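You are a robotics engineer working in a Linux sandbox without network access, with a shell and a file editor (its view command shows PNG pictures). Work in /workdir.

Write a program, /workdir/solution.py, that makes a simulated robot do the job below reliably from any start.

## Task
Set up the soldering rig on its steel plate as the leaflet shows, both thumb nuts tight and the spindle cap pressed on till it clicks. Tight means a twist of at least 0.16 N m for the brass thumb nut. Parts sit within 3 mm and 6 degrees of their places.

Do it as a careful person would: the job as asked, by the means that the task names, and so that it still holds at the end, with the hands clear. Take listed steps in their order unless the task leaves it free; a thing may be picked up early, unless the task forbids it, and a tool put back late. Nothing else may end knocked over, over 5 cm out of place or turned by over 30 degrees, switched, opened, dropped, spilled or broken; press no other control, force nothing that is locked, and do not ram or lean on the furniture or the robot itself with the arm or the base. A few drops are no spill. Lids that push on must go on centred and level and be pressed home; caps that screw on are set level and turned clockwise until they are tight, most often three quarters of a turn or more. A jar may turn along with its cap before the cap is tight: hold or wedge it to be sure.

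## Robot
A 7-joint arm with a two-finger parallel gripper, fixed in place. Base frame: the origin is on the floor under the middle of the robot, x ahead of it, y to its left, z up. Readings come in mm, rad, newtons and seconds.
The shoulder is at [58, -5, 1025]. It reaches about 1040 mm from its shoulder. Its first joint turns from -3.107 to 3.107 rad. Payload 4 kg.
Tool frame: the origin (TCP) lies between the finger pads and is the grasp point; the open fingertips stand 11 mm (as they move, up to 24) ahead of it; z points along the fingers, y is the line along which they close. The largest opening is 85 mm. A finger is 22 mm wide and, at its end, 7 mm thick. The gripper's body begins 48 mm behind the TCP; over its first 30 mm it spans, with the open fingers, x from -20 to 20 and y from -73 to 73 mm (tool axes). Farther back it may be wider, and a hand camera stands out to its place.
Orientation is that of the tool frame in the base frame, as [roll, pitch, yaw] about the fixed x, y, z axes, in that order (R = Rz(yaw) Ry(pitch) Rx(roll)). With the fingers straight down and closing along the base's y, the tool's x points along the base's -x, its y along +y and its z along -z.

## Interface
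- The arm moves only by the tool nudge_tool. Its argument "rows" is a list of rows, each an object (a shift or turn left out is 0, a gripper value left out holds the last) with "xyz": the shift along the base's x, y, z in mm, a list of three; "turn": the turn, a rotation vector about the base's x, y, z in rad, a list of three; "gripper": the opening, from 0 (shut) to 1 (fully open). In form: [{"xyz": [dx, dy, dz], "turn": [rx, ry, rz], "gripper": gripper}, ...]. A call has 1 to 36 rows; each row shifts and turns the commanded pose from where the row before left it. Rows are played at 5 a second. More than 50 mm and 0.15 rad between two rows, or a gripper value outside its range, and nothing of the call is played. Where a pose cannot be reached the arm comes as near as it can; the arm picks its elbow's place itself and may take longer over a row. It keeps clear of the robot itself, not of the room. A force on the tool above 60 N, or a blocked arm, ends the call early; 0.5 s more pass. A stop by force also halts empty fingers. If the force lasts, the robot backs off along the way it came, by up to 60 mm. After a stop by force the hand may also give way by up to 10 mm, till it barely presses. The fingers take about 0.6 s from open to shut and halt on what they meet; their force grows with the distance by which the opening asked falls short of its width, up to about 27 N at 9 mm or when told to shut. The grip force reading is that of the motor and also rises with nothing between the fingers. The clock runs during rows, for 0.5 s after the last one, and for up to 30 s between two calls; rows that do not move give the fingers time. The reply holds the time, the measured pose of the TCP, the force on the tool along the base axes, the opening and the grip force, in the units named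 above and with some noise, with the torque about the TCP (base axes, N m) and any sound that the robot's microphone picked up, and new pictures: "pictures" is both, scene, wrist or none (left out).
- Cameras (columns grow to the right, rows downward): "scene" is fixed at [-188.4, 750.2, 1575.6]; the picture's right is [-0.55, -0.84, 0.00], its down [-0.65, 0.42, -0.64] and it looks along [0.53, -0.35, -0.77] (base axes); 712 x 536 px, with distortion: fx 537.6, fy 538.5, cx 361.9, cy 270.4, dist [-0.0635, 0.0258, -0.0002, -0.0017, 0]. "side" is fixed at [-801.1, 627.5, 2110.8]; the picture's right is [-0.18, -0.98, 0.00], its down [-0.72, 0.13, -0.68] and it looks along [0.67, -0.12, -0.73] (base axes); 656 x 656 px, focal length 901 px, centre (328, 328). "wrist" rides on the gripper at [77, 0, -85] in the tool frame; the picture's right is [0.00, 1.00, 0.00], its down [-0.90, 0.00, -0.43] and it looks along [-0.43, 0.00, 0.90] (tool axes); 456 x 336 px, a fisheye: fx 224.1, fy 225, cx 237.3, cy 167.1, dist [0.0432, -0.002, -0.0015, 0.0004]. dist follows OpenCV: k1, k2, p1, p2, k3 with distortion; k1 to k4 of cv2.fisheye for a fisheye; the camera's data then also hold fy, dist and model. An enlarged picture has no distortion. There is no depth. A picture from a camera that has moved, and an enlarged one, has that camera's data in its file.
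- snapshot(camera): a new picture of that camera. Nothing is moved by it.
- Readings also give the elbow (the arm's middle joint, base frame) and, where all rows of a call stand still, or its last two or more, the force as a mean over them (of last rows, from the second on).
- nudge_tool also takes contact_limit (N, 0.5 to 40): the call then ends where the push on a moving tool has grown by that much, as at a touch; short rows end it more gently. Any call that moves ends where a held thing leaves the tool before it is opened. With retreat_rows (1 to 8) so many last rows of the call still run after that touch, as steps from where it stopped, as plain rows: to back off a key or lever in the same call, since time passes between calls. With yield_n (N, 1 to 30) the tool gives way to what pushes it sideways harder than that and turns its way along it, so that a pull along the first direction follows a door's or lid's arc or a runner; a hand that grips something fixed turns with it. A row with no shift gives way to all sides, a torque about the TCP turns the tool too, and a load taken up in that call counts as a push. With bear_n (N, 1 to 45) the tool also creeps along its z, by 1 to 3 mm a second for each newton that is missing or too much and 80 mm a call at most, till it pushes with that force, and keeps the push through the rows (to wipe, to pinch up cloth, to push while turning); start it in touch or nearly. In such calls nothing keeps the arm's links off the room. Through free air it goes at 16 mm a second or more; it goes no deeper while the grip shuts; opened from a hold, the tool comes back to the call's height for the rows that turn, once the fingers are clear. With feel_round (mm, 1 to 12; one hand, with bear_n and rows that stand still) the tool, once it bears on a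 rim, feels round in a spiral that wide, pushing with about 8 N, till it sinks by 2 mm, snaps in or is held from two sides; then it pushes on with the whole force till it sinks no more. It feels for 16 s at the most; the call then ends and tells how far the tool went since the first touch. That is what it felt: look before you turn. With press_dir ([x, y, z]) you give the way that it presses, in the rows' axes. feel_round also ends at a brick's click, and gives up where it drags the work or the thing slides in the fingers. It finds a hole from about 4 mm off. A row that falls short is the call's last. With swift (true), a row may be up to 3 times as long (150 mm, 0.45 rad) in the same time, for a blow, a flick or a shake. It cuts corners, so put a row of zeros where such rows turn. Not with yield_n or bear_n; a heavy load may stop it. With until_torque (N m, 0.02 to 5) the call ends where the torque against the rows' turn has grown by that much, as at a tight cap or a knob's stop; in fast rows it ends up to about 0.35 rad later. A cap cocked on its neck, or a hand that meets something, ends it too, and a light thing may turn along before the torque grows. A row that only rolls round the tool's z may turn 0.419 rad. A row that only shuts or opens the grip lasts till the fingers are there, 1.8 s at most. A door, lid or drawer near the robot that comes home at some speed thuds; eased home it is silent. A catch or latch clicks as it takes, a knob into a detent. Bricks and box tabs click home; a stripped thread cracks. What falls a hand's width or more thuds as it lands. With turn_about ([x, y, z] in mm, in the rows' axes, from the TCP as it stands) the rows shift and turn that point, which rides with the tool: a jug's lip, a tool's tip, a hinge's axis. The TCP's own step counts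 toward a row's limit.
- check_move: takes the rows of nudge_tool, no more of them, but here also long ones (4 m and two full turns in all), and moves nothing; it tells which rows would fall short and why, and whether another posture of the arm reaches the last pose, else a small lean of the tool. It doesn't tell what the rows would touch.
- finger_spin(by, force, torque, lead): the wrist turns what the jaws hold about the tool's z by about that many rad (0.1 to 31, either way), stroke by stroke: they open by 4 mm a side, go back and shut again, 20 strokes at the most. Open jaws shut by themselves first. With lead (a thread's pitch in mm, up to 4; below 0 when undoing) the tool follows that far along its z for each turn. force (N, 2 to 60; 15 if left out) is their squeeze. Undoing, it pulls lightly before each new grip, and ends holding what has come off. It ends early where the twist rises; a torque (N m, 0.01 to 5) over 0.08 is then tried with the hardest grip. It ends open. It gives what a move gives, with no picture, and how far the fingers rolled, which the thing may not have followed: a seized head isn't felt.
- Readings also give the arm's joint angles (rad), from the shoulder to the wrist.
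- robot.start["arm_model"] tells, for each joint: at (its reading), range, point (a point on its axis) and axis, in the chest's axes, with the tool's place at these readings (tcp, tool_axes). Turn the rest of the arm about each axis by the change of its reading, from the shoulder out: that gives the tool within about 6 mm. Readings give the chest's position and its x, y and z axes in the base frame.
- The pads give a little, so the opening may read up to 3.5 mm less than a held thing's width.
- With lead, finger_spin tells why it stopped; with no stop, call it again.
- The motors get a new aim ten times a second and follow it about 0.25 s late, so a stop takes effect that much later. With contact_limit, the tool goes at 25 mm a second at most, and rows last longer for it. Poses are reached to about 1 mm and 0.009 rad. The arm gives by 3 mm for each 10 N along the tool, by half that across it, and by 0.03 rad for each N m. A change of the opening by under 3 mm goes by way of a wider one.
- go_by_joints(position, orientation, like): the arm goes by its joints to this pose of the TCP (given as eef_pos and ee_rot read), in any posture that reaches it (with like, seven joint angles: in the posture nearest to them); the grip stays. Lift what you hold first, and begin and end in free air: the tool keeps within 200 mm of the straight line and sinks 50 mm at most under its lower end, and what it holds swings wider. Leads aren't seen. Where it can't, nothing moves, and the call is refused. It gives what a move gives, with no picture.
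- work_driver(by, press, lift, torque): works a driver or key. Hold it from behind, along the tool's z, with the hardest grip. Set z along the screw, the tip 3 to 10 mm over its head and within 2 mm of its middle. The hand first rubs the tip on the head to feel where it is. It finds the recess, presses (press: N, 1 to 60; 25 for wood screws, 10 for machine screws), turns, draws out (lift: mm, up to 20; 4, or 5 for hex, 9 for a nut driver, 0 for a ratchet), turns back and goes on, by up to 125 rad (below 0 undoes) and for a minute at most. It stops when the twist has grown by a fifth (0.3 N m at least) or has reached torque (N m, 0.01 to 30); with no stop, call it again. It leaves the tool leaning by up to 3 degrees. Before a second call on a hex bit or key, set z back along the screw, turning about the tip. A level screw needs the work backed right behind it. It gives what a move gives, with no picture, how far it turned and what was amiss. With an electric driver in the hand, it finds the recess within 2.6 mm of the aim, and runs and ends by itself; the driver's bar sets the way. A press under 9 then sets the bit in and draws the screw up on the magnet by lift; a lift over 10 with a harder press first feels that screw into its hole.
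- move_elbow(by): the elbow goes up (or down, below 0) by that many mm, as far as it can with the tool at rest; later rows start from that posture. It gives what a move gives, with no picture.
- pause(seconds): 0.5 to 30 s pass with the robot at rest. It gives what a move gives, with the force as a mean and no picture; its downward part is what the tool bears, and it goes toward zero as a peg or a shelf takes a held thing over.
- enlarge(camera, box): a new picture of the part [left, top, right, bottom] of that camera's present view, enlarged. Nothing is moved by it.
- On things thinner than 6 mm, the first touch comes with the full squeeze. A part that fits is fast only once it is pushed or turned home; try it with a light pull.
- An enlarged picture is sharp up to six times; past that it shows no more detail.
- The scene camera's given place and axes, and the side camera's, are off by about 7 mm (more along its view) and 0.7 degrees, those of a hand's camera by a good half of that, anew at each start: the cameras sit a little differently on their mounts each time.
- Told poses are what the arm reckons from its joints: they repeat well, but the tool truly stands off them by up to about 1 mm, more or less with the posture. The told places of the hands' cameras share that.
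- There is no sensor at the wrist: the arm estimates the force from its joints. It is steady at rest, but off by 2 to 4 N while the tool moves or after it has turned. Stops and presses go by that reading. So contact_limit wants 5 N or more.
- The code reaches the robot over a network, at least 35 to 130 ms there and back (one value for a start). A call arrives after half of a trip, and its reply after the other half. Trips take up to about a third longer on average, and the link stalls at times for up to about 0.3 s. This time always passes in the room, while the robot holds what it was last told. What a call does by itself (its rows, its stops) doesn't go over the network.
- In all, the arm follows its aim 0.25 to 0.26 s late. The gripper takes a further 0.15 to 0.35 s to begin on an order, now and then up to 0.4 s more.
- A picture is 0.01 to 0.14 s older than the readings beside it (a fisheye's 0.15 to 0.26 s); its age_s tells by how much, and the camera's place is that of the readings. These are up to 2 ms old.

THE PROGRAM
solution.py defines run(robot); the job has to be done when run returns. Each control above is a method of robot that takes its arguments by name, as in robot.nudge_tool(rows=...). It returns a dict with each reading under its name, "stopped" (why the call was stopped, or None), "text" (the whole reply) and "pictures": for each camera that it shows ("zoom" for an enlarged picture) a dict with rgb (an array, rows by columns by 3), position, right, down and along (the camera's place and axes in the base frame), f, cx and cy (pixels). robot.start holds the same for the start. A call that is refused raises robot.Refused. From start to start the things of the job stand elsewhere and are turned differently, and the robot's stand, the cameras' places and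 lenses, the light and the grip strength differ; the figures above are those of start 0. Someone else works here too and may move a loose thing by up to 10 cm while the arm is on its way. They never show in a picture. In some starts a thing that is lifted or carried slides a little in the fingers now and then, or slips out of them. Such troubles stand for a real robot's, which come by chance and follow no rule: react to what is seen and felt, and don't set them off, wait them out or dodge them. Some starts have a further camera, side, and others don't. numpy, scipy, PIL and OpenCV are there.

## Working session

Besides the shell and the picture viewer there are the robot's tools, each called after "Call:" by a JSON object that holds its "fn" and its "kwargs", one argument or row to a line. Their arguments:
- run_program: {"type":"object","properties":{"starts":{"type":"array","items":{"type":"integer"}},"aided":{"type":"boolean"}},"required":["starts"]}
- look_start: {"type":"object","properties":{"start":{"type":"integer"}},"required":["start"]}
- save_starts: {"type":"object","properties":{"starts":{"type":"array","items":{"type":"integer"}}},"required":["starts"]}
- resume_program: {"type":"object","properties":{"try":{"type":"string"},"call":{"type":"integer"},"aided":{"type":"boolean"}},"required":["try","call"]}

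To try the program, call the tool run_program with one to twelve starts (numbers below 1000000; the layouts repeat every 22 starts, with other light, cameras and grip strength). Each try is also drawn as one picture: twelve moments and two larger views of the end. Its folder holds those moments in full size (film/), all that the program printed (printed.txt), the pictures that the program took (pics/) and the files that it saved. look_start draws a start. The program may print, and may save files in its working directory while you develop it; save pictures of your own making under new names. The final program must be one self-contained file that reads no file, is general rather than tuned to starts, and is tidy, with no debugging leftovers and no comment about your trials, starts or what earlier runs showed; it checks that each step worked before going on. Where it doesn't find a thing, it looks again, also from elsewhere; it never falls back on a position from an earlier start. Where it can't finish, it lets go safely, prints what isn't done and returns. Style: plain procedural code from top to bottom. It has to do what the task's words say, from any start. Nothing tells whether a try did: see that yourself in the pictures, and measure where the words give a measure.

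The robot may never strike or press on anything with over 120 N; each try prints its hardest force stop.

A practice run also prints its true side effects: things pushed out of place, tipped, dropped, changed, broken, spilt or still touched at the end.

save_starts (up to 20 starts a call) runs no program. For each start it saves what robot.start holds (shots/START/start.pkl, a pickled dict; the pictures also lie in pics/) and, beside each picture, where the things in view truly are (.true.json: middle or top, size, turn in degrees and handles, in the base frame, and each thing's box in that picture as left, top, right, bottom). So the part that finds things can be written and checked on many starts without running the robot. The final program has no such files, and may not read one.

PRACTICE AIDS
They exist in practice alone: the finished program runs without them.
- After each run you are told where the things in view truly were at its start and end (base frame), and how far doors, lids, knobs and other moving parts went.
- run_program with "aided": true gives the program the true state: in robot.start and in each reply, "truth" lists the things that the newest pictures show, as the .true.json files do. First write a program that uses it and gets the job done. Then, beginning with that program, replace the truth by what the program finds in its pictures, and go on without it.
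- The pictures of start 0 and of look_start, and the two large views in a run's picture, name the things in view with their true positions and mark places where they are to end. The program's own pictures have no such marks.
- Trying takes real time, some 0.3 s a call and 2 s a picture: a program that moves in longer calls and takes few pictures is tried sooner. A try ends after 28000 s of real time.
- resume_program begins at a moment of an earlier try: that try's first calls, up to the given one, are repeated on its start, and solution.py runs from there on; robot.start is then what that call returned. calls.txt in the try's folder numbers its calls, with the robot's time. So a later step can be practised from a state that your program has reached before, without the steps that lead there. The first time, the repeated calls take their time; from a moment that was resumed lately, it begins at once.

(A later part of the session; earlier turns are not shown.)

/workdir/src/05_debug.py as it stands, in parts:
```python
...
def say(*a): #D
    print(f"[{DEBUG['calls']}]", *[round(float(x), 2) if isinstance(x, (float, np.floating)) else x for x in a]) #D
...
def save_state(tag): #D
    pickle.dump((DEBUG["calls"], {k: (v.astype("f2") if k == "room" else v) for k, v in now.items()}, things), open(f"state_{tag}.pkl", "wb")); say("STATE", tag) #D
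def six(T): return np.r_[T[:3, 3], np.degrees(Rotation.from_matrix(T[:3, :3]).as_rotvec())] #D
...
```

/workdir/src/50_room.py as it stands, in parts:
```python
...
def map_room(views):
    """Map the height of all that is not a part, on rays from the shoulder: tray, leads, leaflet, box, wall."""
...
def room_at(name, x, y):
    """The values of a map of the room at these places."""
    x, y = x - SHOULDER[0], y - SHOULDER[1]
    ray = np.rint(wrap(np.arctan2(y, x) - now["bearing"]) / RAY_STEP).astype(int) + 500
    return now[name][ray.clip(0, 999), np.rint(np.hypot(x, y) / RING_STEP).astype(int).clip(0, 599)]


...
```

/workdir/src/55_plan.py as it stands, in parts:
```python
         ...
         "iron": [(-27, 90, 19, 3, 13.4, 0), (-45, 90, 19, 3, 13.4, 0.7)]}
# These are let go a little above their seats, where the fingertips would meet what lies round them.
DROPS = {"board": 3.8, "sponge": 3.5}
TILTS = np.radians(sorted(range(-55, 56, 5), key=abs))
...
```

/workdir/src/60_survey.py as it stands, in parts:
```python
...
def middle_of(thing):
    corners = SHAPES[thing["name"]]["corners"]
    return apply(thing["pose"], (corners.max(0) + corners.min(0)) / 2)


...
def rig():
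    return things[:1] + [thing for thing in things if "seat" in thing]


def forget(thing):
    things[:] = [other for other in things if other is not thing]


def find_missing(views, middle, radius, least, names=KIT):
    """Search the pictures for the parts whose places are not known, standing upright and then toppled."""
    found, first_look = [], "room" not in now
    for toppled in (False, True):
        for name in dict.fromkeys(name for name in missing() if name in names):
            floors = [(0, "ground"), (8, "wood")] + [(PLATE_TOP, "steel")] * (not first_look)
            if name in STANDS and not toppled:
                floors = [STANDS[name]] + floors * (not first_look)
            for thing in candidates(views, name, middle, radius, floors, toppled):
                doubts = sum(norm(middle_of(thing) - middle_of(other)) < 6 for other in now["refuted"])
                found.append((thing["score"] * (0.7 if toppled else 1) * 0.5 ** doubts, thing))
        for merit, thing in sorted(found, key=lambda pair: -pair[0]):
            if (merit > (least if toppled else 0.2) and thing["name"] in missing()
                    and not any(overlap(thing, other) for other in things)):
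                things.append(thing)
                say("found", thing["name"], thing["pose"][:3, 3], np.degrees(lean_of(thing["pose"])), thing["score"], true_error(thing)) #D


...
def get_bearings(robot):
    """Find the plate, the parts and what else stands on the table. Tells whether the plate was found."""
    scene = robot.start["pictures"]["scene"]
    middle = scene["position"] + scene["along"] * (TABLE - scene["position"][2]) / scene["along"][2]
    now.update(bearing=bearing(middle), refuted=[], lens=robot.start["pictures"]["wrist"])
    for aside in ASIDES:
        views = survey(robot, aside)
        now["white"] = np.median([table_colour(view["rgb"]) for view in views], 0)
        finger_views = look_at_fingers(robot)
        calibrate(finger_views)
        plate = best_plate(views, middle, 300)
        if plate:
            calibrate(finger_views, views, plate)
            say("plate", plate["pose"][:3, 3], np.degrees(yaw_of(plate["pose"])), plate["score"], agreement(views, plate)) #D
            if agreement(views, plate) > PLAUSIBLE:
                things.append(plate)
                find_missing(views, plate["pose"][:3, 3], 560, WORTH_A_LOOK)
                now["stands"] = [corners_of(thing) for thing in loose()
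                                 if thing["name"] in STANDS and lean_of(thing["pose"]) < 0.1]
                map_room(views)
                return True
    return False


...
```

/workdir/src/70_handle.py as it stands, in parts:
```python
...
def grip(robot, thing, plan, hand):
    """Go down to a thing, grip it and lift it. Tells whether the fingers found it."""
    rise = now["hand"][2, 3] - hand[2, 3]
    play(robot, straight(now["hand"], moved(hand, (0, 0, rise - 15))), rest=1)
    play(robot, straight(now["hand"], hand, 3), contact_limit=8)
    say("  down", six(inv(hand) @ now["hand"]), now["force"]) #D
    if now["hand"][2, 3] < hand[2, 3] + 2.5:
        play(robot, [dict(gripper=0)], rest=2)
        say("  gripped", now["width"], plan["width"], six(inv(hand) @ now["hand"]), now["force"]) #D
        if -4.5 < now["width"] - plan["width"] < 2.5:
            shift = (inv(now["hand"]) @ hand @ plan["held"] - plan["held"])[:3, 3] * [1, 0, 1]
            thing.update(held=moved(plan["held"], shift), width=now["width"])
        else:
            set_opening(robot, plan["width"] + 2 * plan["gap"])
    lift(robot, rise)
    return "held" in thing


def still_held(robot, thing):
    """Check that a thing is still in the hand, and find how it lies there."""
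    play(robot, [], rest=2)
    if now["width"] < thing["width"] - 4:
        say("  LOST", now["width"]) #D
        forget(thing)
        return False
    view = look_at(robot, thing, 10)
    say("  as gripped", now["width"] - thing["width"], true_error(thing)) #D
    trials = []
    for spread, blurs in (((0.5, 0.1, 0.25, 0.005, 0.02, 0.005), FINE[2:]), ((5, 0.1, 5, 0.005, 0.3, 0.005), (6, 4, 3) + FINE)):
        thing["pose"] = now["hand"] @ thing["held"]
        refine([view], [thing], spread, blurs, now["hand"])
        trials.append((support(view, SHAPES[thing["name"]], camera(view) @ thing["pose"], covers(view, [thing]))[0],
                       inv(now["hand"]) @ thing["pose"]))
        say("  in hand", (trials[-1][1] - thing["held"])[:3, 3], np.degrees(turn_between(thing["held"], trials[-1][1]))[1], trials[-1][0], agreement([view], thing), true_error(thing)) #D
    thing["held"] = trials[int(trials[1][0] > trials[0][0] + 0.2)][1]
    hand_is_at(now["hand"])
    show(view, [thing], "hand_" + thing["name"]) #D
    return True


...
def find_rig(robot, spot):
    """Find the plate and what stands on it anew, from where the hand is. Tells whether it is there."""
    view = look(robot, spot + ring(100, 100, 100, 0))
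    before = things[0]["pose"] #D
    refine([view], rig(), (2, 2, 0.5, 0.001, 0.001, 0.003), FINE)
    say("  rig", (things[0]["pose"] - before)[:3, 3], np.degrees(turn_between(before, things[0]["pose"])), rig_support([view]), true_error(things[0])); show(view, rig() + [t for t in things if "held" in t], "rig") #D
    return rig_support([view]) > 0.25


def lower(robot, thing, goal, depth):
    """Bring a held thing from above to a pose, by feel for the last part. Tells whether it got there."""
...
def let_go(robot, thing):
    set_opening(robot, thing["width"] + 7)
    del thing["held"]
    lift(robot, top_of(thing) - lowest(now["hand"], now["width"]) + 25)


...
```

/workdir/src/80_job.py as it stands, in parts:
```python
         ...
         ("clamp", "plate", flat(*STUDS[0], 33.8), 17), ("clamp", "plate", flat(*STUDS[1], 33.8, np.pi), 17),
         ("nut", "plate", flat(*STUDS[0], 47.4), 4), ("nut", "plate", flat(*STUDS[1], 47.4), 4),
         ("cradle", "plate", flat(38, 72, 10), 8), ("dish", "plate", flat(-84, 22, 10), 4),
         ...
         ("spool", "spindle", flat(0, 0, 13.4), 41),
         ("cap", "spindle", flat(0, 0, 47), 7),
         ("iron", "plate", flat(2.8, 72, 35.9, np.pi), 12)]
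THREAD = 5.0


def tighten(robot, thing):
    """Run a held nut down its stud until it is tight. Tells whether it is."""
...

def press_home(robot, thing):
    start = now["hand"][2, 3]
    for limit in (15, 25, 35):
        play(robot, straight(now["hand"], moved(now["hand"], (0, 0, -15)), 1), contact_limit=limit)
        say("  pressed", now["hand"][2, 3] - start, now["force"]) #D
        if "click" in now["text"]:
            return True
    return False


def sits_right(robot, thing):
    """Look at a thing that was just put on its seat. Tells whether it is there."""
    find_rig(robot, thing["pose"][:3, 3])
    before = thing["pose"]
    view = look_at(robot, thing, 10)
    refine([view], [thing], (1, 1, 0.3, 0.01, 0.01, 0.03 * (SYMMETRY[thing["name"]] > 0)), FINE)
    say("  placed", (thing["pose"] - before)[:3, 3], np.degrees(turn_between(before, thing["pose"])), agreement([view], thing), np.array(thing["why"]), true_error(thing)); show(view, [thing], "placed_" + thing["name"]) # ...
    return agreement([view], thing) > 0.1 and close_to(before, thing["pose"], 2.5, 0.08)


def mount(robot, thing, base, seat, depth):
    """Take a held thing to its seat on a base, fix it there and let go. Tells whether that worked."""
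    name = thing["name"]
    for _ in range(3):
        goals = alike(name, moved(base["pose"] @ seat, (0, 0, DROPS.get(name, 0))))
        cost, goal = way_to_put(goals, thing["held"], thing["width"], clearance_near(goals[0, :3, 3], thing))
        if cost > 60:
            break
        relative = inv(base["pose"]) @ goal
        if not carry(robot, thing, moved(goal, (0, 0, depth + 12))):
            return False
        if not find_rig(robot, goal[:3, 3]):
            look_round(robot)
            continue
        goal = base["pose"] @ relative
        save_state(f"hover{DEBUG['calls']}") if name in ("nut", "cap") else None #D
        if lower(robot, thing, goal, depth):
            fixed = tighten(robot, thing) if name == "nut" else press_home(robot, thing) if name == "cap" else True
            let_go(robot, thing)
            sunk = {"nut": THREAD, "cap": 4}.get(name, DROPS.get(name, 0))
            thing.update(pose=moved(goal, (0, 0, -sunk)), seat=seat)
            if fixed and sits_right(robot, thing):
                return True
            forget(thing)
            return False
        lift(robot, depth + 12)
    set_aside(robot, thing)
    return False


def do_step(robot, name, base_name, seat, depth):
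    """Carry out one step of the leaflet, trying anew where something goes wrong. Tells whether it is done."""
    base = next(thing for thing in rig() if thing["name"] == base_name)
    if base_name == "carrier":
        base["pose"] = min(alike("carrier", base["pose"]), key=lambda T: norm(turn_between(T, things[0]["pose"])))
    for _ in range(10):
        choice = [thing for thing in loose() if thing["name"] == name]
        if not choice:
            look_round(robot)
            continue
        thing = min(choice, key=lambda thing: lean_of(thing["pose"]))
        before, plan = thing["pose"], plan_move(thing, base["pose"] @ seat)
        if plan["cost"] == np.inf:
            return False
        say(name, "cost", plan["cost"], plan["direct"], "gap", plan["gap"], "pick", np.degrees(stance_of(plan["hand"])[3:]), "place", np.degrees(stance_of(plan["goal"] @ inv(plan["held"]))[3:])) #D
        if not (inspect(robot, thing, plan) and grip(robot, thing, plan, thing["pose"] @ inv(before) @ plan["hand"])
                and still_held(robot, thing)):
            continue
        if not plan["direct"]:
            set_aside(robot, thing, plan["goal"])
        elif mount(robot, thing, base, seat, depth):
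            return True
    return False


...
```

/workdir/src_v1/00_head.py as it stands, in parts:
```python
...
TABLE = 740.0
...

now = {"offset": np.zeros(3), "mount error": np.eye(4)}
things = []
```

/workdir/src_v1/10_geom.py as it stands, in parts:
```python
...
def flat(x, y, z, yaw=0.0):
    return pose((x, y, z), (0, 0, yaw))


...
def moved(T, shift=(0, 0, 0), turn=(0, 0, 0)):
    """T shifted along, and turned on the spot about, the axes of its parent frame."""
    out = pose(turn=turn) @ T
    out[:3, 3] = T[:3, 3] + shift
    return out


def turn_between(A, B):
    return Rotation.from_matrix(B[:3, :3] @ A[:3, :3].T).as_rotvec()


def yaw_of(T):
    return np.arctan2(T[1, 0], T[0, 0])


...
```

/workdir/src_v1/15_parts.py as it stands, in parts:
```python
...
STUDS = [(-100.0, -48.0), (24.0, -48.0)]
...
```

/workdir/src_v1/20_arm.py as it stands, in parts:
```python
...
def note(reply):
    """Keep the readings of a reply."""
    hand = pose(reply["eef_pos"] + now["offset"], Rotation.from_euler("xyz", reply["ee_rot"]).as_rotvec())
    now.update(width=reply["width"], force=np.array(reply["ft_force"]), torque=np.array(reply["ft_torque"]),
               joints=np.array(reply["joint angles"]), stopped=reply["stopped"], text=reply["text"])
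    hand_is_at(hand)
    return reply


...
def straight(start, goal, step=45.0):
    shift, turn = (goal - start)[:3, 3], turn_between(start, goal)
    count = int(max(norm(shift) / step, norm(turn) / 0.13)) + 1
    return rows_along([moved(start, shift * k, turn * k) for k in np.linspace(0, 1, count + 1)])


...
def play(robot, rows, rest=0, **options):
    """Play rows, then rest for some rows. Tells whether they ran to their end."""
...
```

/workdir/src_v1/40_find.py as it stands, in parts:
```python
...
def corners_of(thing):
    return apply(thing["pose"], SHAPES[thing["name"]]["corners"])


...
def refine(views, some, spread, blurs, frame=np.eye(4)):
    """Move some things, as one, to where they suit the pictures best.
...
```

```bash
cd /workdir; cut -c1-220 runs/020_start0/printed.txt | head -120
```

```text
[346] spindle cost 0.0 True gap 6 pick [-68.88  -0.    -0.  ] place [-89.04   0.24  -0.36]
[354]   two views [ 0. -0.  0.] [-0.26 -0.35  0.53] z 0.84 0.57
[354]   near view [-0.2  -0.36  0.53] 0.28 [0.59 0.62] TRUE d=[-0.3  0.7 -0.6] tilt=0/0
[356]   down [ 0.63 -0.36  0.75 -0.09  0.12 -0.21] [-0.3  0.7 -0.1]
[357]   gripped 8.0 8 [ 0.53 -0.36  0.55 -0.09  0.12 -0.21] [-0.4  0.8 -0.1]
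[360]   as gripped 0.0 TRUE d=[-0.3  0.9 -1.1] tilt=0/0
[360]   in hand [-0.18  0.01  0.1 ] -0.59 0.58 0.16 TRUE d=[-0.2  0.9 -1. ] tilt=0/0
[360]   in hand [-2.27  0.04  4.96] 1.95 0.68 0.22 TRUE d=[-3.5  1.   3.9] tilt=0/2
[365]   as gripped 0.0 TRUE d=[-0.   0.1 -0.8] tilt=1/0
[365]   in hand [-0.    0.04  0.02] 0.01 0.68 0.22 TRUE d=[-0.1  0.1 -0.7] tilt=1/0
[365]   in hand [-0.22  0.04  0.54] 0.27 0.67 0.22 TRUE d=[-0.3  0.3 -0.2] tilt=1/1
[366]   rig [-0.36  0.55 -0.37] [0.04 0.   0.49] 0.74 TRUE d=[-0.1  0.7 -1.8] tilt=0/0
[368]   aim [ 0.07 -0.99 13.59] [-1.2  0.3 -1.6]
[369]   lowered [ 0.27 -0.39 -0.41] [ 0.7 -0.5  3.7]
[372]   rig [ 0.42  0.13 -0.09] [ 0.05 -0.01  0.01] 0.71 TRUE d=[-0.5  0.6 -1.7] tilt=0/0
[373]   placed [-0.09  0.17 -0.04] [ 0.03 -0.36  0.  ] 0.25 [0.64 0.36] TRUE d=[-0.3  0.3 -1. ] tilt=0/0
[373] STATE 13
[373] spool cost 0.0 True gap 6 pick [-305.73   -0.     -0.  ] place [-88.58   0.07  -0.03]
[380]   two views [0. 0. 0.] [ 0.13 -0.95  0.47] z 0.16 0.34
[380]   near view [ 0.14 -0.74  0.46] 0.44 [0.8  0.47] TRUE d=[ 0.   1.3 -0.2] tilt=0/0
[382]   down [ 0.28  0.14  0.23  0.21 -0.11 -0.08] [-0.2  1.4 -1.3]
[383]   gripped 48.4 50 [ 0.38  0.12 -0.07  0.21 -0.11 -0.08] [ 0.2  1.4 -1.4]
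[386]   as gripped 0.0 TRUE d=[-0.3  1.1 -0.6] tilt=0/0
[386]   in hand [-0.12  0.05  0.1 ] -0.06 0.83 0.24 TRUE d=[-0.3  1.  -0.5] tilt=0/0
[386]   in hand [-0.19  0.05  0.18] -0.1 0.83 0.24 TRUE d=[-0.3  0.9 -0.4] tilt=0/0
[392]   as gripped 0.0 TRUE d=[-0.9  0.2  0.2] tilt=0/0
[392]   in hand [0.01 0.01 0.1 ] 0.04 0.78 0.23 TRUE d=[-0.9  0.2  0.3] tilt=0/0
[392]   in hand [-0.05  0.01  0.17] 0.01 0.78 0.23 TRUE d=[-0.9  0.2  0.4] tilt=0/0
[393]   rig [-0.46  0.   -0.1 ] [ 0.02 -0.01  0.13] 0.69 TRUE d=[-0.1  0.6 -1.6] tilt=0/0
[395]   aim [ 0.85  0.29 43.84] [-2.4  0.2  2.4]
[396]   lowered [ 0.55  0.79 -0.76] [-0.1 -0.8  1.5]
[399]   rig [-0.03 -0.02 -0.23] [ 0.04 -0.02  0.04] 0.71 TRUE d=[-0.   0.7 -1.3] tilt=0/0
[400]   placed [ 0.33  0.64 -0.08] [-0.09 -0.08  0.  ] 0.45 [0.78 0.54] TRUE d=[-0.4  0.6 -0.1] tilt=0/0
[400] STATE 14
[400] cap cost 0.0 True gap 6 pick [-303.89    0.     -0.  ] place [-88.42   0.09   0.04]
[408]   two views [0. 0. 0.] [ 0.26 -0.7   0.56] z 0.0 0.58
[408]   near view [ 0.28 -0.66  0.55] 0.53 [0.86 0.52] TRUE d=[-0.5  1.3  0.3] tilt=0/0
[410]   down [-0.06 -0.45  0.47  0.09 -0.   -0.1 ] [0.2 0.4 2. ]
[411]   gripped 17.6 18 [-0.06 -0.45  0.47  0.09 -0.   -0.1 ] [0.4 0.5 2. ]
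[414]   as gripped 0.0 TRUE d=[-0.7  1.1 -0.1] tilt=0/0
[414]   in hand [-0.54  0.06  0.3 ] 0.07 0.86 0.24 TRUE d=[-0.7  0.5  0.3] tilt=0/0
[414]   in hand [-0.92  0.07  0.81] -0.03 0.87 0.24 TRUE d=[-0.6  0.2  0.8] tilt=0/0
[420]   as gripped 0.0 TRUE d=[-1.1  0.6  0.8] tilt=0/0
[420]   in hand [-0.19 -0.04  0.33] -0.16 0.86 0.41 TRUE d=[-1.2  0.8  1.1] tilt=0/0
[420]   in hand [-0.57 -0.03  0.84] -0.24 0.86 0.41 TRUE d=[-1.4  1.   1.6] tilt=0/0
[421]   rig [0.08 0.02 0.34] [ 0.01 -0.01 -0.1 ] 0.7 TRUE d=[-0.1  0.7 -1.7] tilt=0/0
[421] STATE hover421
[423]   aim [0.09 0.25 9.7 ] [1.2 3.2 2.2]
[424]   lowered [-0.21 -0.25 -0.7 ] [-0.2 -0.8  0.5]
[425]    + nudge_tool ['heard: snap', "stopped in row 13: the force on the tool changed by as much as was asked; the commanded pose now lies on the row's line, as far along as the tool got"]
[425]    > nudge_tool stopped in row 13: the force on the tool changed by as much as was ask
[425]   pressed -1.9 [0.3 0.  0. ]
[426]   pressed -5.2 [-2.3 -2.7 19.1]
[427]   pressed -9.4 [-7.  -9.4 39.3]
[455] look round 0.59
[455] found cap [ 17.59 991.67 749.95] 0.0 0.15 TRUE d=[ 422.4 -630.7   50.3] tilt=0/0
[455] cap cost 193.53 True gap 6 pick [-182.35   55.     -0.  ] place [-289.8    54.89   -0.04]
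[459]   route cost 1680.96
[463]   two views [ 0. -0.  0.] [-10.48  -7.94   0.03] z 9.98 0.0
[463]   near view [-10.52  -7.91   0.03] 0.0 [0.21 0.  ] TRUE d=[ 432.9 -622.8   50.3] tilt=0/0
[464]   route cost 2887.38
[465]    + nudge_tool ['stopped in row 3: the held thing left the tool; the commanded pose is now the measured one']
[465]    > nudge_tool stopped in row 3: the held thing left the tool; the commanded pose is 
[468]   route cost 3607.77
[469]    + nudge_tool ['out of reach, approached as far as the arm can: row 3 (row 3: joint 4 at its end (1 is at the shoulder); short by 12.0 mm and 0.0 rad)']
[490] look round 0.56
[490] found cap [130.81 752.9  755.05] 117.6 0.25 TRUE d=[ 313.5 -387.7   55.1] tilt=0/118
Not done: cap
                                                                                                                                                                                                                            
```

```bash
cd /workdir; sed -n '110,125p' runs/020_start0/calls.txt; sed -n '455,470p' runs/020_start0/calls.txt; ls runs/020_start0/ runs/020_start0/film
```

```text
110 190.0 s nudge_tool
111 192.0 s nudge_tool
112 193.3 s nudge_tool
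113 193.4 s enlarge
114 194.4 s enlarge
115 196.4 s nudge_tool
116 197.6 s nudge_tool
117 198.5 s nudge_tool
118 200.1 s nudge_tool
119 201.7 s nudge_tool
120 201.9 s enlarge
121 202.9 s enlarge
122 207.3 s nudge_tool
123 210.1 s nudge_tool
124 211.4 s nudge_tool
125 211.5 s enlarge
455 1167.2 s enlarge
456 1198.6 s nudge_tool
457 1204.6 s nudge_tool
458 1206.2 s nudge_tool
459 1206.3 s enlarge
460 1208.6 s nudge_tool
461 1211.0 s nudge_tool
462 1212.7 s nudge_tool
463 1212.8 s enlarge
464 1213.8 s enlarge
465 1221.4 s nudge_tool
466 1221.5 s enlarge
467 1221.7 s enlarge
468 1221.8 s enlarge
469 1225.6 s nudge_tool
470 1235.0 s nudge_tool
runs/020_start0/:
calls.txt
d0354_pick_spindle.jpg
d0360_hand_spindle.jpg
d0365_hand_spindle.jpg
d0366_rig.jpg
d0372_rig.jpg
d0373_placed_spindle.jpg
d0380_pick_spool.jpg
d0386_hand_spool.jpg
d0392_hand_spool.jpg
d0393_rig.jpg
d0399_rig.jpg
d0400_placed_spool.jpg
d0408_pick_cap.jpg
d0414_hand_cap.jpg
d0420_hand_cap.jpg
d0421_rig.jpg
d0463_pick_cap.jpg
film
film.png
pics
printed.txt
solution.py
state_13.pkl
state_14.pkl
state_hover421.pkl

runs/020_start0/film:
00_724s.png
01_764s.png
02_805s.png
03_848s.png
04_893s.png
05_942s.png
06_992s.png
07_1045s.png
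08_1101s.png
09_1161s.png
10_1226s.png
11_1248s.png
```

View /workdir/runs/020_start0/film.png

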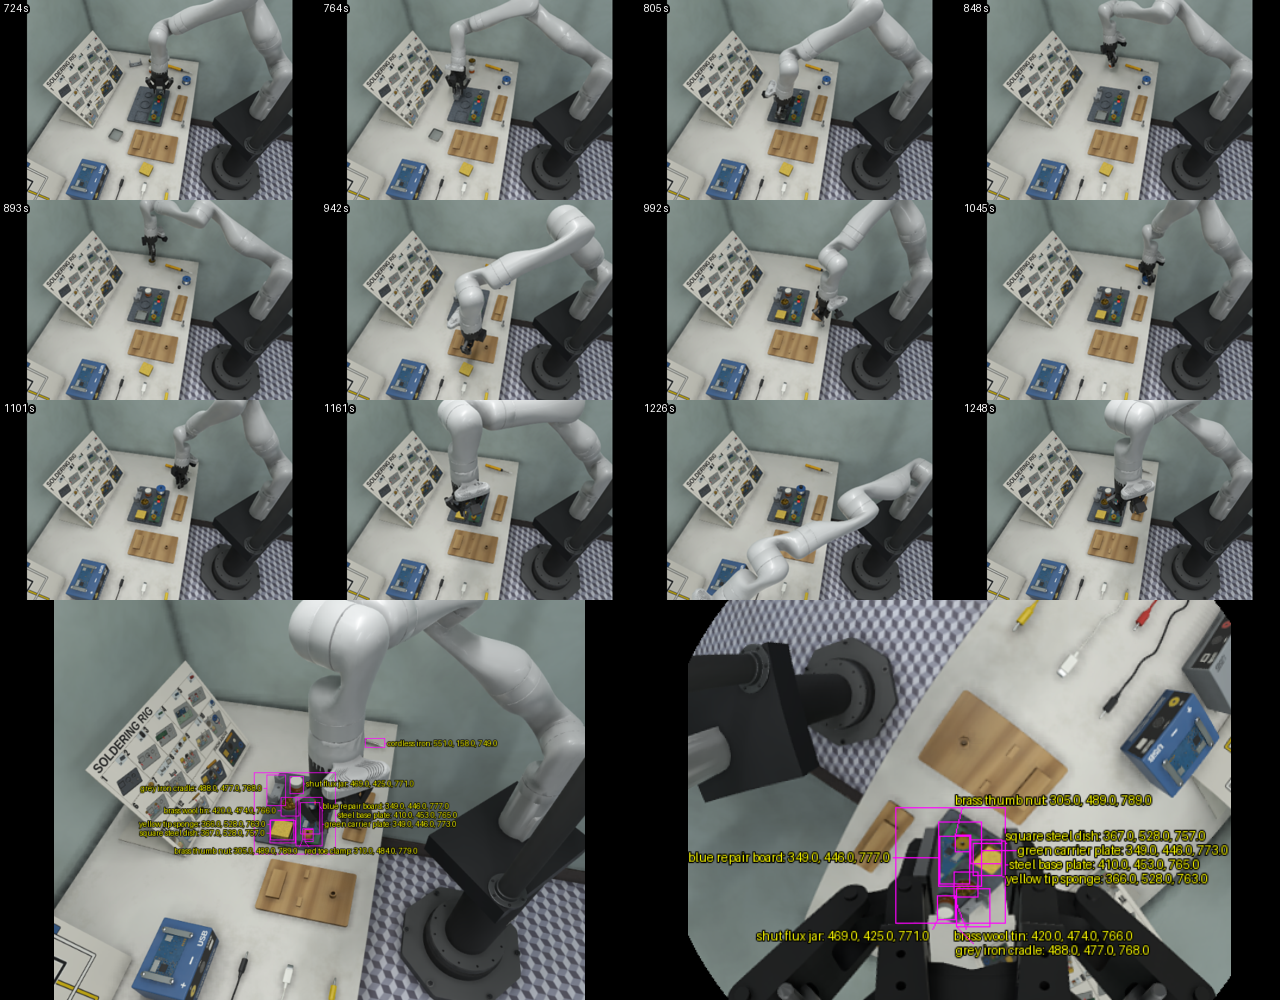

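```bash
cd /workdir; cat > ed.py <<'EOF'
def sub(path, old, new):
    path = "/workdir/src/" + path
    s = open(path).read()
    assert s.count(old) == 1, (path, old[:70], s.count(old))
    open(path, "w").write(s.replace(old, new))
def between(path, start, end, new):
    path = "/workdir/src/" + path
    s = open(path).read()
    a = s.index(start); b = s.index(end, a) if end else len(s)
    open(path, "w").write(s[:a] + new + s[b:])
EOF
python - <<'EOF'
from ed import *
sub("20_arm.py", '''               joints=np.array(reply["joint angles"]), stopped=reply["stopped"], text=reply["text"])
''', '''               joints=np.array(reply["joint angles"]), stopped=reply["stopped"], text=reply["text"])
    now["heard"] += str(reply.get("heard", ""))
''')
sub("00_head.py", '''"mount error": np.eye(4)}''', '''"mount error": np.eye(4), "heard": ""}''')
sub("55_plan.py", '''# These are let go a little above their seats, where the fingertips would meet what lies round them.
DROPS = {"board": 3.8, "sponge": 3.5}''', '''# These are brought only to so far above their seats: the board and the sponge, where the fingertips would meet what
# lies round them; the nut and the cap, where screwing and pressing begin.
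DROPS = {"board": 3.8, "sponge": 3.5, "nut": 4.8, "cap": 3.4}''')
sub("80_job.py", '''flat(*STUDS[0], 47.4), 4), ("nut", "plate", flat(*STUDS[1], 47.4), 4)''', '''flat(*STUDS[0], 42.6), 4), ("nut", "plate", flat(*STUDS[1], 42.6), 4)''')
sub("80_job.py", '''flat(0, 0, 47), 7)''', '''flat(0, 0, 46.1), 5)''')
sub("80_job.py", '''THREAD = 5.0
''', '')
between("80_job.py", "def press_home", "def sits_right", '''def press_home(robot):
    """Press the held cap down until it clicks. Tells whether it did."""
    for limit in (15, 22, 30):
        if "snap" not in now["heard"]:
            play(robot, straight(now["hand"], moved(now["hand"], (0, 0, -7 - 0.5 * limit)), 1), contact_limit=limit)
            say("  pressed", now["hand"][2, 3], now["force"], now["heard"]) #D
    return "snap" in now["heard"]


''')
sub("80_job.py", '''        if lower(robot, thing, goal, depth):
            fixed = tighten(robot, thing) if name == "nut" else press_home(robot, thing) if name == "cap" else True
            let_go(robot, thing)
            sunk = {"nut": THREAD, "cap": 4}.get(name, DROPS.get(name, 0))
            thing.update(pose=moved(goal, (0, 0, -sunk)), seat=seat)
            if fixed and sits_right(robot, thing):
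                return True
            forget(thing)
            return False
''', '''        now["heard"] = ""
        if lower(robot, thing, goal, depth):
            fixed = tighten(robot, thing) if name == "nut" else press_home(robot) if name == "cap" else True
            let_go(robot, thing)
            thing.update(pose=moved(goal, (0, 0, -DROPS.get(name, 0))), seat=seat)
            if sits_right(robot, thing):
                say("  fixed", fixed) #D
                return True
            forget(thing)
            return False
''')
sub("80_job.py", '''        if plan["cost"] == np.inf:
            return False
''', '''        if plan["cost"] > 40:
            say(name, "NO PLAN", plan["cost"], thing["pose"][:3, 3]) #D
            forget(thing)
            now["refuted"].append(thing)
            continue
''')
sub("60_survey.py", '''                doubts = sum(norm(middle_of(thing) - middle_of(other)) < 6 for other in now["refuted"])
''', '''                doubts = sum(norm(middle_of(thing) - middle_of(other)) < 6 for other in now["refuted"])
                doubts += not first_look and room_at("first room", *middle_of(thing)[:2]) > corners_of(thing)[:, 2].min() - TABLE + 3
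''')
sub("60_survey.py", '''                map_room(views)
                return True''', '''                map_room(views)
                now["first room"] = now["room"]
                return True''')
sub("05_debug.py", '''(v.astype("f2") if k == "room" else v)''', '''(v.astype("f2") if "room" in k else v)''')
# in-hand checks start from the pose as gripped
sub("70_handle.py", '''thing.update(held=moved(plan["held"], shift), width=now["width"])''', '''thing.update(held=moved(plan["held"], shift), gripped=moved(plan["held"], shift), width=now["width"])''')
sub("70_handle.py", '''        thing["pose"] = now["hand"] @ thing["held"]
        refine([view], [thing], spread''', '''        thing["pose"] = now["hand"] @ thing["gripped"]
        refine([view], [thing], spread''')
sub("70_handle.py", '''(trials[-1][1] - thing["held"])[:3, 3], np.degrees(turn_between(thing["held"], trials[-1][1]))[1]''', '''(trials[-1][1] - thing["gripped"])[:3, 3], np.degrees(turn_between(thing["gripped"], trials[-1][1]))[1]''')
sub("70_handle.py", '''    before = things[0]["pose"] #D
    refine([view], rig()''', '''    before = things[0]["pose"]
    level = flat(*before[:2, 3], TABLE, yaw_of(before)) @ inv(before)
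    for thing in rig():
        thing["pose"] = level @ thing["pose"]
    refine([view], rig()''')
EOF
./build.sh
```

```text
1504 solution.py
```

Call:
{"fn": "run_program", "kwargs": {
  "starts": [23,25,26,27,28,29,30,31],
  "aided": true
}}

```text
start 23: the program ran to its end; ended at 469 s after 265 calls; force stops 0; side effects: none; picture: runs/021_start23/film.png
truly, at the start (base frame, mm): steel base plate middle [413.0, 369.0, 765.0], turned -43.0 degrees; green carrier plate middle [312.0, 272.0, 758.0], turned -44.0 degrees; blue repair board middle [253.0, 508.0, 758.0], turned -53.0 degrees; black spacer middle [90.0, 572.0, 749.0], turned 122.0 degrees; red toe clamp middle [180.0, 502.0, 757.0], turned -53.0 degrees; black spacer middle [298.0, 606.0, 749.0], turned -140.0 degrees; red toe clamp middle [223.0, 444.0, 757.0], turned -53.0 degrees; reel spindle middle [359.0, 598.0, 767.0], turned 69.0 degrees; blue solder spool middle [498.0, 54.0, 754.0], turned -60.0 degrees; square steel dish middle [321.0, 711.0, 746.0], turned -8.0 degrees; yellow tip sponge middle [186.0, 641.0, 749.0], turned -22.0 degrees; brass wool tin middle [403.0, 171.0, 755.0], turned 55.0 degrees; shut flux jar middle [747.0, 250.0, 760.0], turned 99.0 degrees; grey iron cradle middle [550.0, 432.0, 757.0], turned 142.0 degrees; cordless iron middle [611.0, 252.0, 749.0], turned -120.0 degrees; brass thumb nut middle [422.0, 569.0, 746.0], turned -165.0 degrees
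truly, at the end (base frame, mm): steel base plate middle [413.0, 369.0, 765.0], turned -43.0 degrees; green carrier plate middle [352.0, 360.0, 773.0], turned -43.0 degrees; blue repair board middle [63.0, 520.0, 742.0], turned 0.0 degrees; black spacer middle [308.0, 402.0, 760.0], turned 77.0 degrees; red toe clamp middle [180.0, 502.0, 757.0], turned -53.0 degrees; black spacer middle [398.0, 317.0, 760.0], turned 159.0 degrees; red toe clamp middle [223.0, 444.0, 757.0], turned -53.0 degrees; reel spindle middle [359.0, 598.0, 767.0], turned 69.0 degrees; blue solder spool middle [498.0, 54.0, 754.0], turned -60.0 degrees; square steel dish middle [321.0, 711.0, 746.0], turned -8.0 degrees; yellow tip sponge middle [186.0, 641.0, 749.0], turned -22.0 degrees; brass wool tin middle [403.0, 171.0, 755.0], turned 55.0 degrees; shut flux jar middle [747.0, 250.0, 760.0], turned 99.0 degrees; grey iron cradle middle [550.0, 432.0, 757.0], turned 142.0 degrees; cordless iron middle [611.0, 252.0, 749.0], turned -120.0 degrees; brass thumb nut middle [422.0, 569.0, 746.0], turned -165.0 degrees

start 25: the program ran to its end; ended at 380 s after 227 calls; force stops 0; side effects: none; picture: runs/021_start25/film.png
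truly, at the start (base frame, mm): steel base plate middle [330.0, 383.0, 765.0], turned -40.0 degrees; green carrier plate middle [238.0, 251.0, 758.0], turned -49.0 degrees; blue repair board middle [178.0, 545.0, 758.0], turned -45.0 degrees; black spacer middle [22.0, 651.0, 749.0], turned 82.0 degrees; red toe clamp middle [107.0, 528.0, 757.0], turned -45.0 degrees; black spacer middle [102.0, 402.0, 757.0], turned 139.0 degrees; red toe clamp middle [158.0, 477.0, 757.0], turned -45.0 degrees; reel spindle middle [144.0, 327.0, 767.0], turned 104.0 degrees; blue solder spool middle [378.0, 98.0, 754.0], turned -42.0 degrees; square steel dish middle [230.0, 600.0, 746.0], turned 135.0 degrees; yellow tip sponge middle [-24.0, 502.0, 749.0], turned 129.0 degrees; brass wool tin middle [617.0, 147.0, 755.0], turned 180.0 degrees; shut flux jar middle [406.0, 206.0, 760.0], turned -51.0 degrees; grey iron cradle middle [672.0, 277.0, 757.0], turned 51.0 degrees; cordless iron middle [518.0, 162.0, 749.0], turned 59.0 degrees; brass thumb nut middle [289.0, 576.0, 746.0], turned -165.0 degrees
truly, at the end (base frame, mm): steel base plate middle [330.0, 383.0, 765.0], turned -40.0 degrees; green carrier plate middle [270.0, 371.0, 773.0], turned 140.0 degrees; blue repair board middle [178.0, 545.0, 758.0], turned -45.0 degrees; black spacer middle [317.0, 330.0, 760.0], turned 42.0 degrees; red toe clamp middle [107.0, 528.0, 757.0], turned -45.0 degrees; black spacer middle [223.0, 411.0, 760.0], turned 99.0 degrees; red toe clamp middle [158.0, 477.0, 757.0], turned -45.0 degrees; reel spindle middle [144.0, 327.0, 767.0], turned 104.0 degrees; blue solder spool middle [378.0, 98.0, 754.0], turned -42.0 degrees; square steel dish middle [230.0, 600.0, 746.0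], turned 135.0 degrees; yellow tip sponge middle [-24.0, 502.0, 749.0], turned 129.0 degrees; brass wool tin middle [617.0, 147.0, 755.0], turned 180.0 degrees; shut flux jar middle [406.0, 206.0, 760.0], turned -51.0 degrees; grey iron cradle middle [672.0, 277.0, 757.0], turned 51.0 degrees; cordless iron middle [518.0, 162.0, 749.0], turned 59.0 degrees; brass thumb nut middle [289.0, 576.0, 746.0], turned -165.0 degrees

start 26: the program ran to its end; ended at 441 s after 263 calls; force stops 0; side effects: none; picture: runs/021_start26/film.png
truly, at the start (base frame, mm): steel base plate middle [361.0, 483.0, 765.0], turned -43.0 degrees; green carrier plate middle [266.0, 360.0, 758.0], turned -41.0 degrees; blue repair board middle [175.0, 647.0, 758.0], turned -45.0 degrees; black spacer middle [36.0, 677.0, 749.0], turned -115.0 degrees; red toe clamp middle [103.0, 631.0, 757.0], turned -45.0 degrees; black spacer middle [431.0, 619.0, 749.0], turned 175.0 degrees; red toe clamp middle [154.0, 580.0, 757.0], turned -45.0 degrees; reel spindle middle [177.0, 517.0, 767.0], turned -157.0 degrees; blue solder spool middle [506.0, 148.0, 754.0], turned 79.0 degrees; square steel dish middle [293.0, 685.0, 746.0], turned -31.0 degrees; yellow tip sponge middle [420.0, 818.0, 749.0], turned -129.0 degrees; brass wool tin middle [650.0, 384.0, 755.0], turned 95.0 degrees; shut flux jar middle [499.0, 343.0, 760.0], turned 116.0 degrees; grey iron cradle middle [624.0, 223.0, 757.0], turned -159.0 degrees; cordless iron middle [526.0, 260.0, 749.0], turned 44.0 degrees; brass thumb nut middle [223.0, 717.0, 746.0], turned -15.0 degrees
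truly, at the end (base frame, mm): steel base plate middle [361.0, 483.0, 765.0], turned -43.0 degrees; green carrier plate middle [302.0, 474.0, 773.0], turned -43.0 degrees; blue repair board middle [437.0, 316.0, 742.0], turned 145.0 degrees; black spacer middle [256.0, 516.0, 760.0], turned -157.0 degrees; red toe clamp middle [103.0, 631.0, 757.0], turned -45.0 degrees; black spacer middle [346.0, 432.0, 760.0], turned 117.0 degrees; red toe clamp middle [154.0, 580.0, 757.0], turned -45.0 degrees; reel spindle middle [177.0, 517.0, 767.0], turned -157.0 degrees; blue solder spool middle [506.0, 148.0, 754.0], turned 79.0 degrees; square steel dish middle [293.0, 685.0, 746.0], turned -31.0 degrees; yellow tip sponge middle [420.0, 818.0, 749.0], turned -129.0 degrees; brass wool tin middle [650.0, 384.0, 755.0], turned 95.0 degrees; shut flux jar middle [499.0, 343.0, 760.0], turned 116.0 degrees; grey iron cradle middle [624.0, 223.0, 757.0], turned -159.0 degrees; cordless iron middle [526.0, 260.0, 749.0], turned 44.0 degrees; brass thumb nut middle [223.0, 717.0, 746.0], turned -15.0 degrees

start 27: the program ran to its end; ended at 437 s after 255 calls; force stops 0; side effects: none; picture: runs/021_start27/film.png
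truly, at the start (base frame, mm): steel base plate middle [417.0, 462.0, 765.0], turned -44.0 degrees; green carrier plate middle [297.0, 368.0, 758.0], turned -56.0 degrees; blue repair board middle [272.0, 626.0, 758.0], turned -40.0 degrees; black spacer middle [185.0, 709.0, 749.0], turned -89.0 degrees; red toe clamp middle [202.0, 604.0, 757.0], turned -40.0 degrees; black spacer middle [19.0, 665.0, 749.0], turned -94.0 degrees; red toe clamp middle [257.0, 558.0, 757.0], turned -40.0 degrees; reel spindle middle [238.0, 702.0, 767.0], turned 35.0 degrees; blue solder spool middle [634.0, 377.0, 754.0], turned -83.0 degrees; square steel dish middle [90.0, 607.0, 746.0], turned -134.0 degrees; yellow tip sponge middle [319.0, 735.0, 749.0], turned -54.0 degrees; brass wool tin middle [716.0, 271.0, 755.0], turned 175.0 degrees; shut flux jar middle [441.0, 264.0, 760.0], turned 42.0 degrees; grey iron cradle middle [621.0, 171.0, 757.0], turned 0.0 degrees; cordless iron middle [578.0, 234.0, 749.0], turned -130.0 degrees; brass thumb nut middle [231.0, 517.0, 754.0], turned 143.0 degrees
truly, at the end (base frame, mm): steel base plate middle [417.0, 462.0, 765.0], turned -44.0 degrees; green carrier plate middle [357.0, 454.0, 773.0], turned 136.0 degrees; blue repair board middle [512.0, 278.0, 742.0], turned 120.0 degrees; black spacer middle [312.0, 498.0, 760.0], turned -32.0 degrees; red toe clamp middle [202.0, 604.0, 757.0], turned -40.0 degrees; black spacer middle [400.0, 412.0, 760.0], turned -66.0 degrees; red toe clamp middle [257.0, 558.0, 757.0], turned -40.0 degrees; reel spindle middle [238.0, 702.0, 767.0], turned 35.0 degrees; blue solder spool middle [634.0, 377.0, 754.0], turned -83.0 degrees; square steel dish middle [90.0, 607.0, 746.0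], turned -134.0 degrees; yellow tip sponge middle [319.0, 735.0, 749.0], turned -54.0 degrees; brass wool tin middle [716.0, 271.0, 755.0], turned 175.0 degrees; shut flux jar middle [441.0, 264.0, 760.0], turned 42.0 degrees; grey iron cradle middle [621.0, 171.0, 757.0], turned 0.0 degrees; cordless iron middle [578.0, 234.0, 749.0], turned -130.0 degrees; brass thumb nut middle [231.0, 517.0, 754.0], turned 143.0 degrees

start 28: the program ran to its end; ended at 394 s after 229 calls; force stops 0; side effects: none; picture: runs/021_start28/film.png
truly, at the start (base frame, mm): steel base plate middle [369.0, 407.0, 765.0], turned -49.0 degrees; green carrier plate middle [246.0, 296.0, 758.0], turned -45.0 degrees; blue repair board middle [213.0, 574.0, 758.0], turned -45.0 degrees; black spacer middle [154.0, 668.0, 749.0], turned -79.0 degrees; red toe clamp middle [142.0, 558.0, 757.0], turned -45.0 degrees; black spacer middle [95.0, 597.0, 749.0], turned 33.0 degrees; red toe clamp middle [193.0, 507.0, 757.0], turned -45.0 degrees; reel spindle middle [34.0, 524.0, 767.0], turned -15.0 degrees; blue solder spool middle [541.0, 278.0, 754.0], turned -133.0 degrees; square steel dish middle [295.0, 634.0, 746.0], turned 23.0 degrees; yellow tip sponge middle [215.0, 711.0, 749.0], turned 49.0 degrees; brass wool tin middle [625.0, 340.0, 755.0], turned 44.0 degrees; shut flux jar middle [721.0, 400.0, 760.0], turned -70.0 degrees; grey iron cradle middle [493.0, 503.0, 757.0], turned -33.0 degrees; cordless iron middle [603.0, 173.0, 749.0], turned -92.0 degrees; brass thumb nut middle [177.0, 430.0, 751.0], turned 36.0 degrees
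truly, at the end (base frame, mm): steel base plate middle [369.0, 407.0, 765.0], turned -49.0 degrees; green carrier plate middle [308.0, 404.0, 773.0], turned 131.0 degrees; blue repair board middle [213.0, 574.0, 758.0], turned -45.0 degrees; black spacer middle [348.0, 357.0, 760.0], turned -126.0 degrees; red toe clamp middle [142.0, 558.0, 757.0], turned -45.0 degrees; black spacer middle [267.0, 451.0, 760.0], turned -26.0 degrees; red toe clamp middle [193.0, 507.0, 757.0], turned -45.0 degrees; reel spindle middle [34.0, 524.0, 767.0], turned -15.0 degrees; blue solder spool middle [541.0, 278.0, 754.0], turned -133.0 degrees; square steel dish middle [295.0, 634.0, 746.0], turned 23.0 degrees; yellow tip sponge middle [215.0, 711.0, 749.0], turned 49.0 degrees; brass wool tin middle [625.0, 340.0, 755.0], turned 44.0 degrees; shut flux jar middle [721.0, 400.0, 760.0], turned -70.0 degrees; grey iron cradle middle [493.0, 503.0, 757.0], turned -33.0 degrees; cordless iron middle [603.0, 173.0, 749.0], turned -92.0 degrees; brass thumb nut middle [177.0, 430.0, 751.0], turned 36.0 degrees

start 29: the program ran to its end; ended at 489 s after 278 calls; force stops 0; side effects: none; picture: runs/021_start29/film.png
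truly, at the start (base frame, mm): steel base plate middle [375.0, 488.0, 765.0], turned -45.0 degrees; green carrier plate middle [252.0, 398.0, 758.0], turned -41.0 degrees; blue repair board middle [213.0, 645.0, 758.0], turned -45.0 degrees; black spacer middle [94.0, 491.0, 749.0], turned -40.0 degrees; red toe clamp middle [142.0, 629.0, 757.0], turned -45.0 degrees; black spacer middle [217.0, 780.0, 749.0], turned 165.0 degrees; red toe clamp middle [193.0, 578.0, 757.0], turned -45.0 degrees; reel spindle middle [151.0, 784.0, 767.0], turned -98.0 degrees; blue solder spool middle [349.0, 269.0, 754.0], turned 61.0 degrees; square steel dish middle [285.0, 699.0, 746.0], turned -153.0 degrees; yellow tip sponge middle [351.0, 865.0, 749.0], turned -84.0 degrees; brass wool tin middle [456.0, 169.0, 755.0], turned -6.0 degrees; shut flux jar middle [565.0, 186.0, 760.0], turned -125.0 degrees; grey iron cradle middle [566.0, 359.0, 757.0], turned -68.0 degrees; cordless iron middle [487.0, 284.0, 749.0], turned 163.0 degrees; brass thumb nut middle [29.0, 598.0, 746.0], turned -167.0 degrees
truly, at the end (base frame, mm): steel base plate middle [375.0, 488.0, 765.0], turned -45.0 degrees; green carrier plate middle [314.0, 481.0, 773.0], turned 135.0 degrees; blue repair board middle [213.0, 645.0, 758.0], turned -45.0 degrees; black spacer middle [358.0, 437.0, 760.0], turned 50.0 degrees; red toe clamp middle [142.0, 629.0, 757.0], turned -45.0 degrees; black spacer middle [270.0, 525.0, 760.0], turned -139.0 degrees; red toe clamp middle [193.0, 578.0, 757.0], turned -45.0 degrees; reel spindle middle [151.0, 784.0, 767.0], turned -98.0 degrees; blue solder spool middle [349.0, 269.0, 754.0], turned 61.0 degrees; square steel dish middle [285.0, 699.0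, 746.0], turned -153.0 degrees; yellow tip sponge middle [351.0, 865.0, 749.0], turned -84.0 degrees; brass wool tin middle [456.0, 169.0, 755.0], turned -6.0 degrees; shut flux jar middle [565.0, 186.0, 760.0], turned -125.0 degrees; grey iron cradle middle [566.0, 359.0, 757.0], turned -68.0 degrees; cordless iron middle [487.0, 284.0, 749.0], turned 163.0 degrees; brass thumb nut middle [29.0, 598.0, 746.0], turned -167.0 degrees

start 30: the program ran to its end; ended at 469 s after 252 calls; force stops 0; side effects: none; picture: runs/021_start30/film.png
truly, at the start (base frame, mm): steel base plate middle [392.0, 341.0, 765.0], turned -47.0 degrees; green carrier plate middle [261.0, 248.0, 758.0], turned -50.0 degrees; blue repair board middle [196.0, 493.0, 758.0], turned -47.0 degrees; black spacer middle [246.0, 687.0, 749.0], turned -51.0 degrees; red toe clamp middle [124.0, 479.0, 757.0], turned -47.0 degrees; black spacer middle [201.0, 612.0, 749.0], turned 62.0 degrees; red toe clamp middle [174.0, 426.0, 757.0], turned -47.0 degrees; reel spindle middle [242.0, 558.0, 767.0], turned -164.0 degrees; blue solder spool middle [545.0, 382.0, 754.0], turned 120.0 degrees; square steel dish middle [362.0, 553.0, 746.0], turned -50.0 degrees; yellow tip sponge middle [278.0, 629.0, 749.0], turned 122.0 degrees; brass wool tin middle [373.0, 104.0, 755.0], turned 16.0 degrees; shut flux jar middle [561.0, 227.0, 760.0], turned -22.0 degrees; grey iron cradle middle [642.0, 269.0, 757.0], turned -31.0 degrees; cordless iron middle [518.0, 31.0, 749.0], turned 13.0 degrees; brass thumb nut middle [104.0, 558.0, 746.0], turned 173.0 degrees
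truly, at the end (base frame, mm): steel base plate middle [392.0, 341.0, 765.0], turned -47.0 degrees; green carrier plate middle [332.0, 336.0, 773.0], turned 133.0 degrees; blue repair board middle [552.0, 151.0, 742.0], turned 75.0 degrees; black spacer middle [289.0, 380.0, 760.0], turned 137.0 degrees; red toe clamp middle [124.0, 479.0, 757.0], turned -47.0 degrees; black spacer middle [374.0, 291.0, 760.0], turned -118.0 degrees; red toe clamp middle [174.0, 426.0, 757.0], turned -47.0 degrees; reel spindle middle [242.0, 558.0, 767.0], turned -164.0 degrees; blue solder spool middle [545.0, 382.0, 754.0], turned 120.0 degrees; square steel dish middle [362.0, 553.0, 746.0], turned -50.0 degrees; yellow tip sponge middle [278.0, 629.0, 749.0], turned 122.0 degrees; brass wool tin middle [373.0, 104.0, 755.0], turned 16.0 degrees; shut flux jar middle [561.0, 227.0, 760.0], turned -22.0 degrees; grey iron cradle middle [642.0, 269.0, 757.0], turned -31.0 degrees; cordless iron middle [518.0, 31.0, 749.0], turned 13.0 degrees; brass thumb nut middle [104.0, 558.0, 746.0], turned 173.0 degrees

start 31: the program ran to its end; ended at 377 s after 227 calls; force stops 0; side effects: none; picture: runs/021_start31/film.png
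truly, at the start (base frame, mm): steel base plate middle [438.0, 440.0, 765.0], turned -55.0 degrees; green carrier plate middle [321.0, 331.0, 758.0], turned -46.0 degrees; blue repair board middle [249.0, 610.0, 758.0], turned -45.0 degrees; black spacer middle [216.0, 430.0, 749.0], turned -31.0 degrees; red toe clamp middle [177.0, 593.0, 757.0], turned -45.0 degrees; black spacer middle [99.0, 590.0, 749.0], turned -48.0 degrees; red toe clamp middle [228.0, 542.0, 757.0], turned -45.0 degrees; reel spindle middle [264.0, 311.0, 767.0], turned -125.0 degrees; blue solder spool middle [546.0, 100.0, 754.0], turned -41.0 degrees; square steel dish middle [381.0, 653.0, 746.0], turned 141.0 degrees; yellow tip sponge middle [298.0, 713.0, 749.0], turned -170.0 degrees; brass wool tin middle [643.0, 259.0, 755.0], turned -52.0 degrees; shut flux jar middle [582.0, 205.0, 760.0], turned 100.0 degrees; grey iron cradle middle [681.0, 404.0, 757.0], turned 115.0 degrees; cordless iron middle [544.0, 247.0, 749.0], turned -133.0 degrees; brass thumb nut middle [97.0, 646.0, 746.0], turned -62.0 degrees
truly, at the end (base frame, mm): steel base plate middle [438.0, 440.0, 765.0], turned -55.0 degrees; green carrier plate middle [377.0, 445.0, 773.0], turned 125.0 degrees; blue repair board middle [443.0, 239.0, 742.0], turned 90.0 degrees; black spacer middle [412.0, 394.0, 760.0], turned -84.0 degrees; red toe clamp middle [177.0, 593.0, 757.0], turned -45.0 degrees; black spacer middle [342.0, 495.0, 760.0], turned -103.0 degrees; red toe clamp middle [228.0, 542.0, 757.0], turned -45.0 degrees; reel spindle middle [264.0, 311.0, 767.0], turned -125.0 degrees; blue solder spool middle [546.0, 100.0, 754.0], turned -41.0 degrees; square steel dish middle [381.0, 653.0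, 746.0], turned 141.0 degrees; yellow tip sponge middle [298.0, 713.0, 749.0], turned -170.0 degrees; brass wool tin middle [643.0, 259.0, 755.0], turned -52.0 degrees; shut flux jar middle [582.0, 205.0, 760.0], turned 100.0 degrees; grey iron cradle middle [681.0, 404.0, 757.0], turned 115.0 degrees; cordless iron middle [544.0, 247.0, 749.0], turned -133.0 degrees; brass thumb nut middle [97.0, 646.0, 746.0], turned -62.0 degrees
```

```bash
cd /workdir; for s in 23 25; do echo == $s; grep -v found runs/021_start$s/printed.txt | sed -n '/STATE 2/,$p' | cut -c1-190 | head -42; done
```

```text
== 23
[144] STATE 2
[144] board cost 9.9 False gap 6 pick [-122.24   -0.      0.  ] place [-89.42   0.    -0.  ]
[151]   two views [-0.   -0.    0.13] [-0.26  0.19 -0.51] z 16.39 0.41
[151]   near view [-0.3   0.21 -0.5 ] 0.3 [0.83 0.18] TRUE d=[-1.3 -0.1  0.4] tilt=0/0
[153]   down [ 0.6  -0.32 -0.01  0.09  0.29  0.28] [-0.3 -0.7  0.9]
[154]   gripped 48.9 49 [ 0.52 -0.38 -0.11  0.09  0.29  0.28] [-0.6 -0.8  1.3]
[157]   as gripped 0.0 TRUE d=[-1.2  0.2  0.4] tilt=1/0
[157]   in hand [ 0.13 -0.01 -0.09] -0.31 0.78 0.24 TRUE d=[-1.2  0.1  0.3] tilt=1/0
[157]   in hand [ 0.17 -0.01 -0.16] -0.27 0.78 0.24 TRUE d=[-1.1  0.1  0.2] tilt=1/0
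[161]   as gripped 0.0 TRUE d=[-0.5 -0.4 -0.5] tilt=1/0
[161]   in hand [ 0.13 -0.01 -0.05] -0.31 0.8 0.22 TRUE d=[-0.5 -0.3 -0.4] tilt=1/0
[161]   in hand [ 0.15 -0.01 -0.1 ] -0.29 0.8 0.22 TRUE d=[-0.4 -0.3 -0.5] tilt=1/0
[165] board NO PLAN 171.9 [ 63.32 520.76 740.  ]
[190] look round 0.5
[190] board NO PLAN 171.9 [ 64.25 520.29 740.03]
[215] look round 0.53
[215] board NO PLAN 171.9 [ 64.21 520.36 740.22]
[240] look round 0.52
[240] board NO PLAN 171.9 [ 64.21 520.36 740.04]
[265] look round 0.53
[265] board NO PLAN inf [ 96.12 520.43 742.85]
Not done: board
                                                                                                                                                                                              
== 25
```

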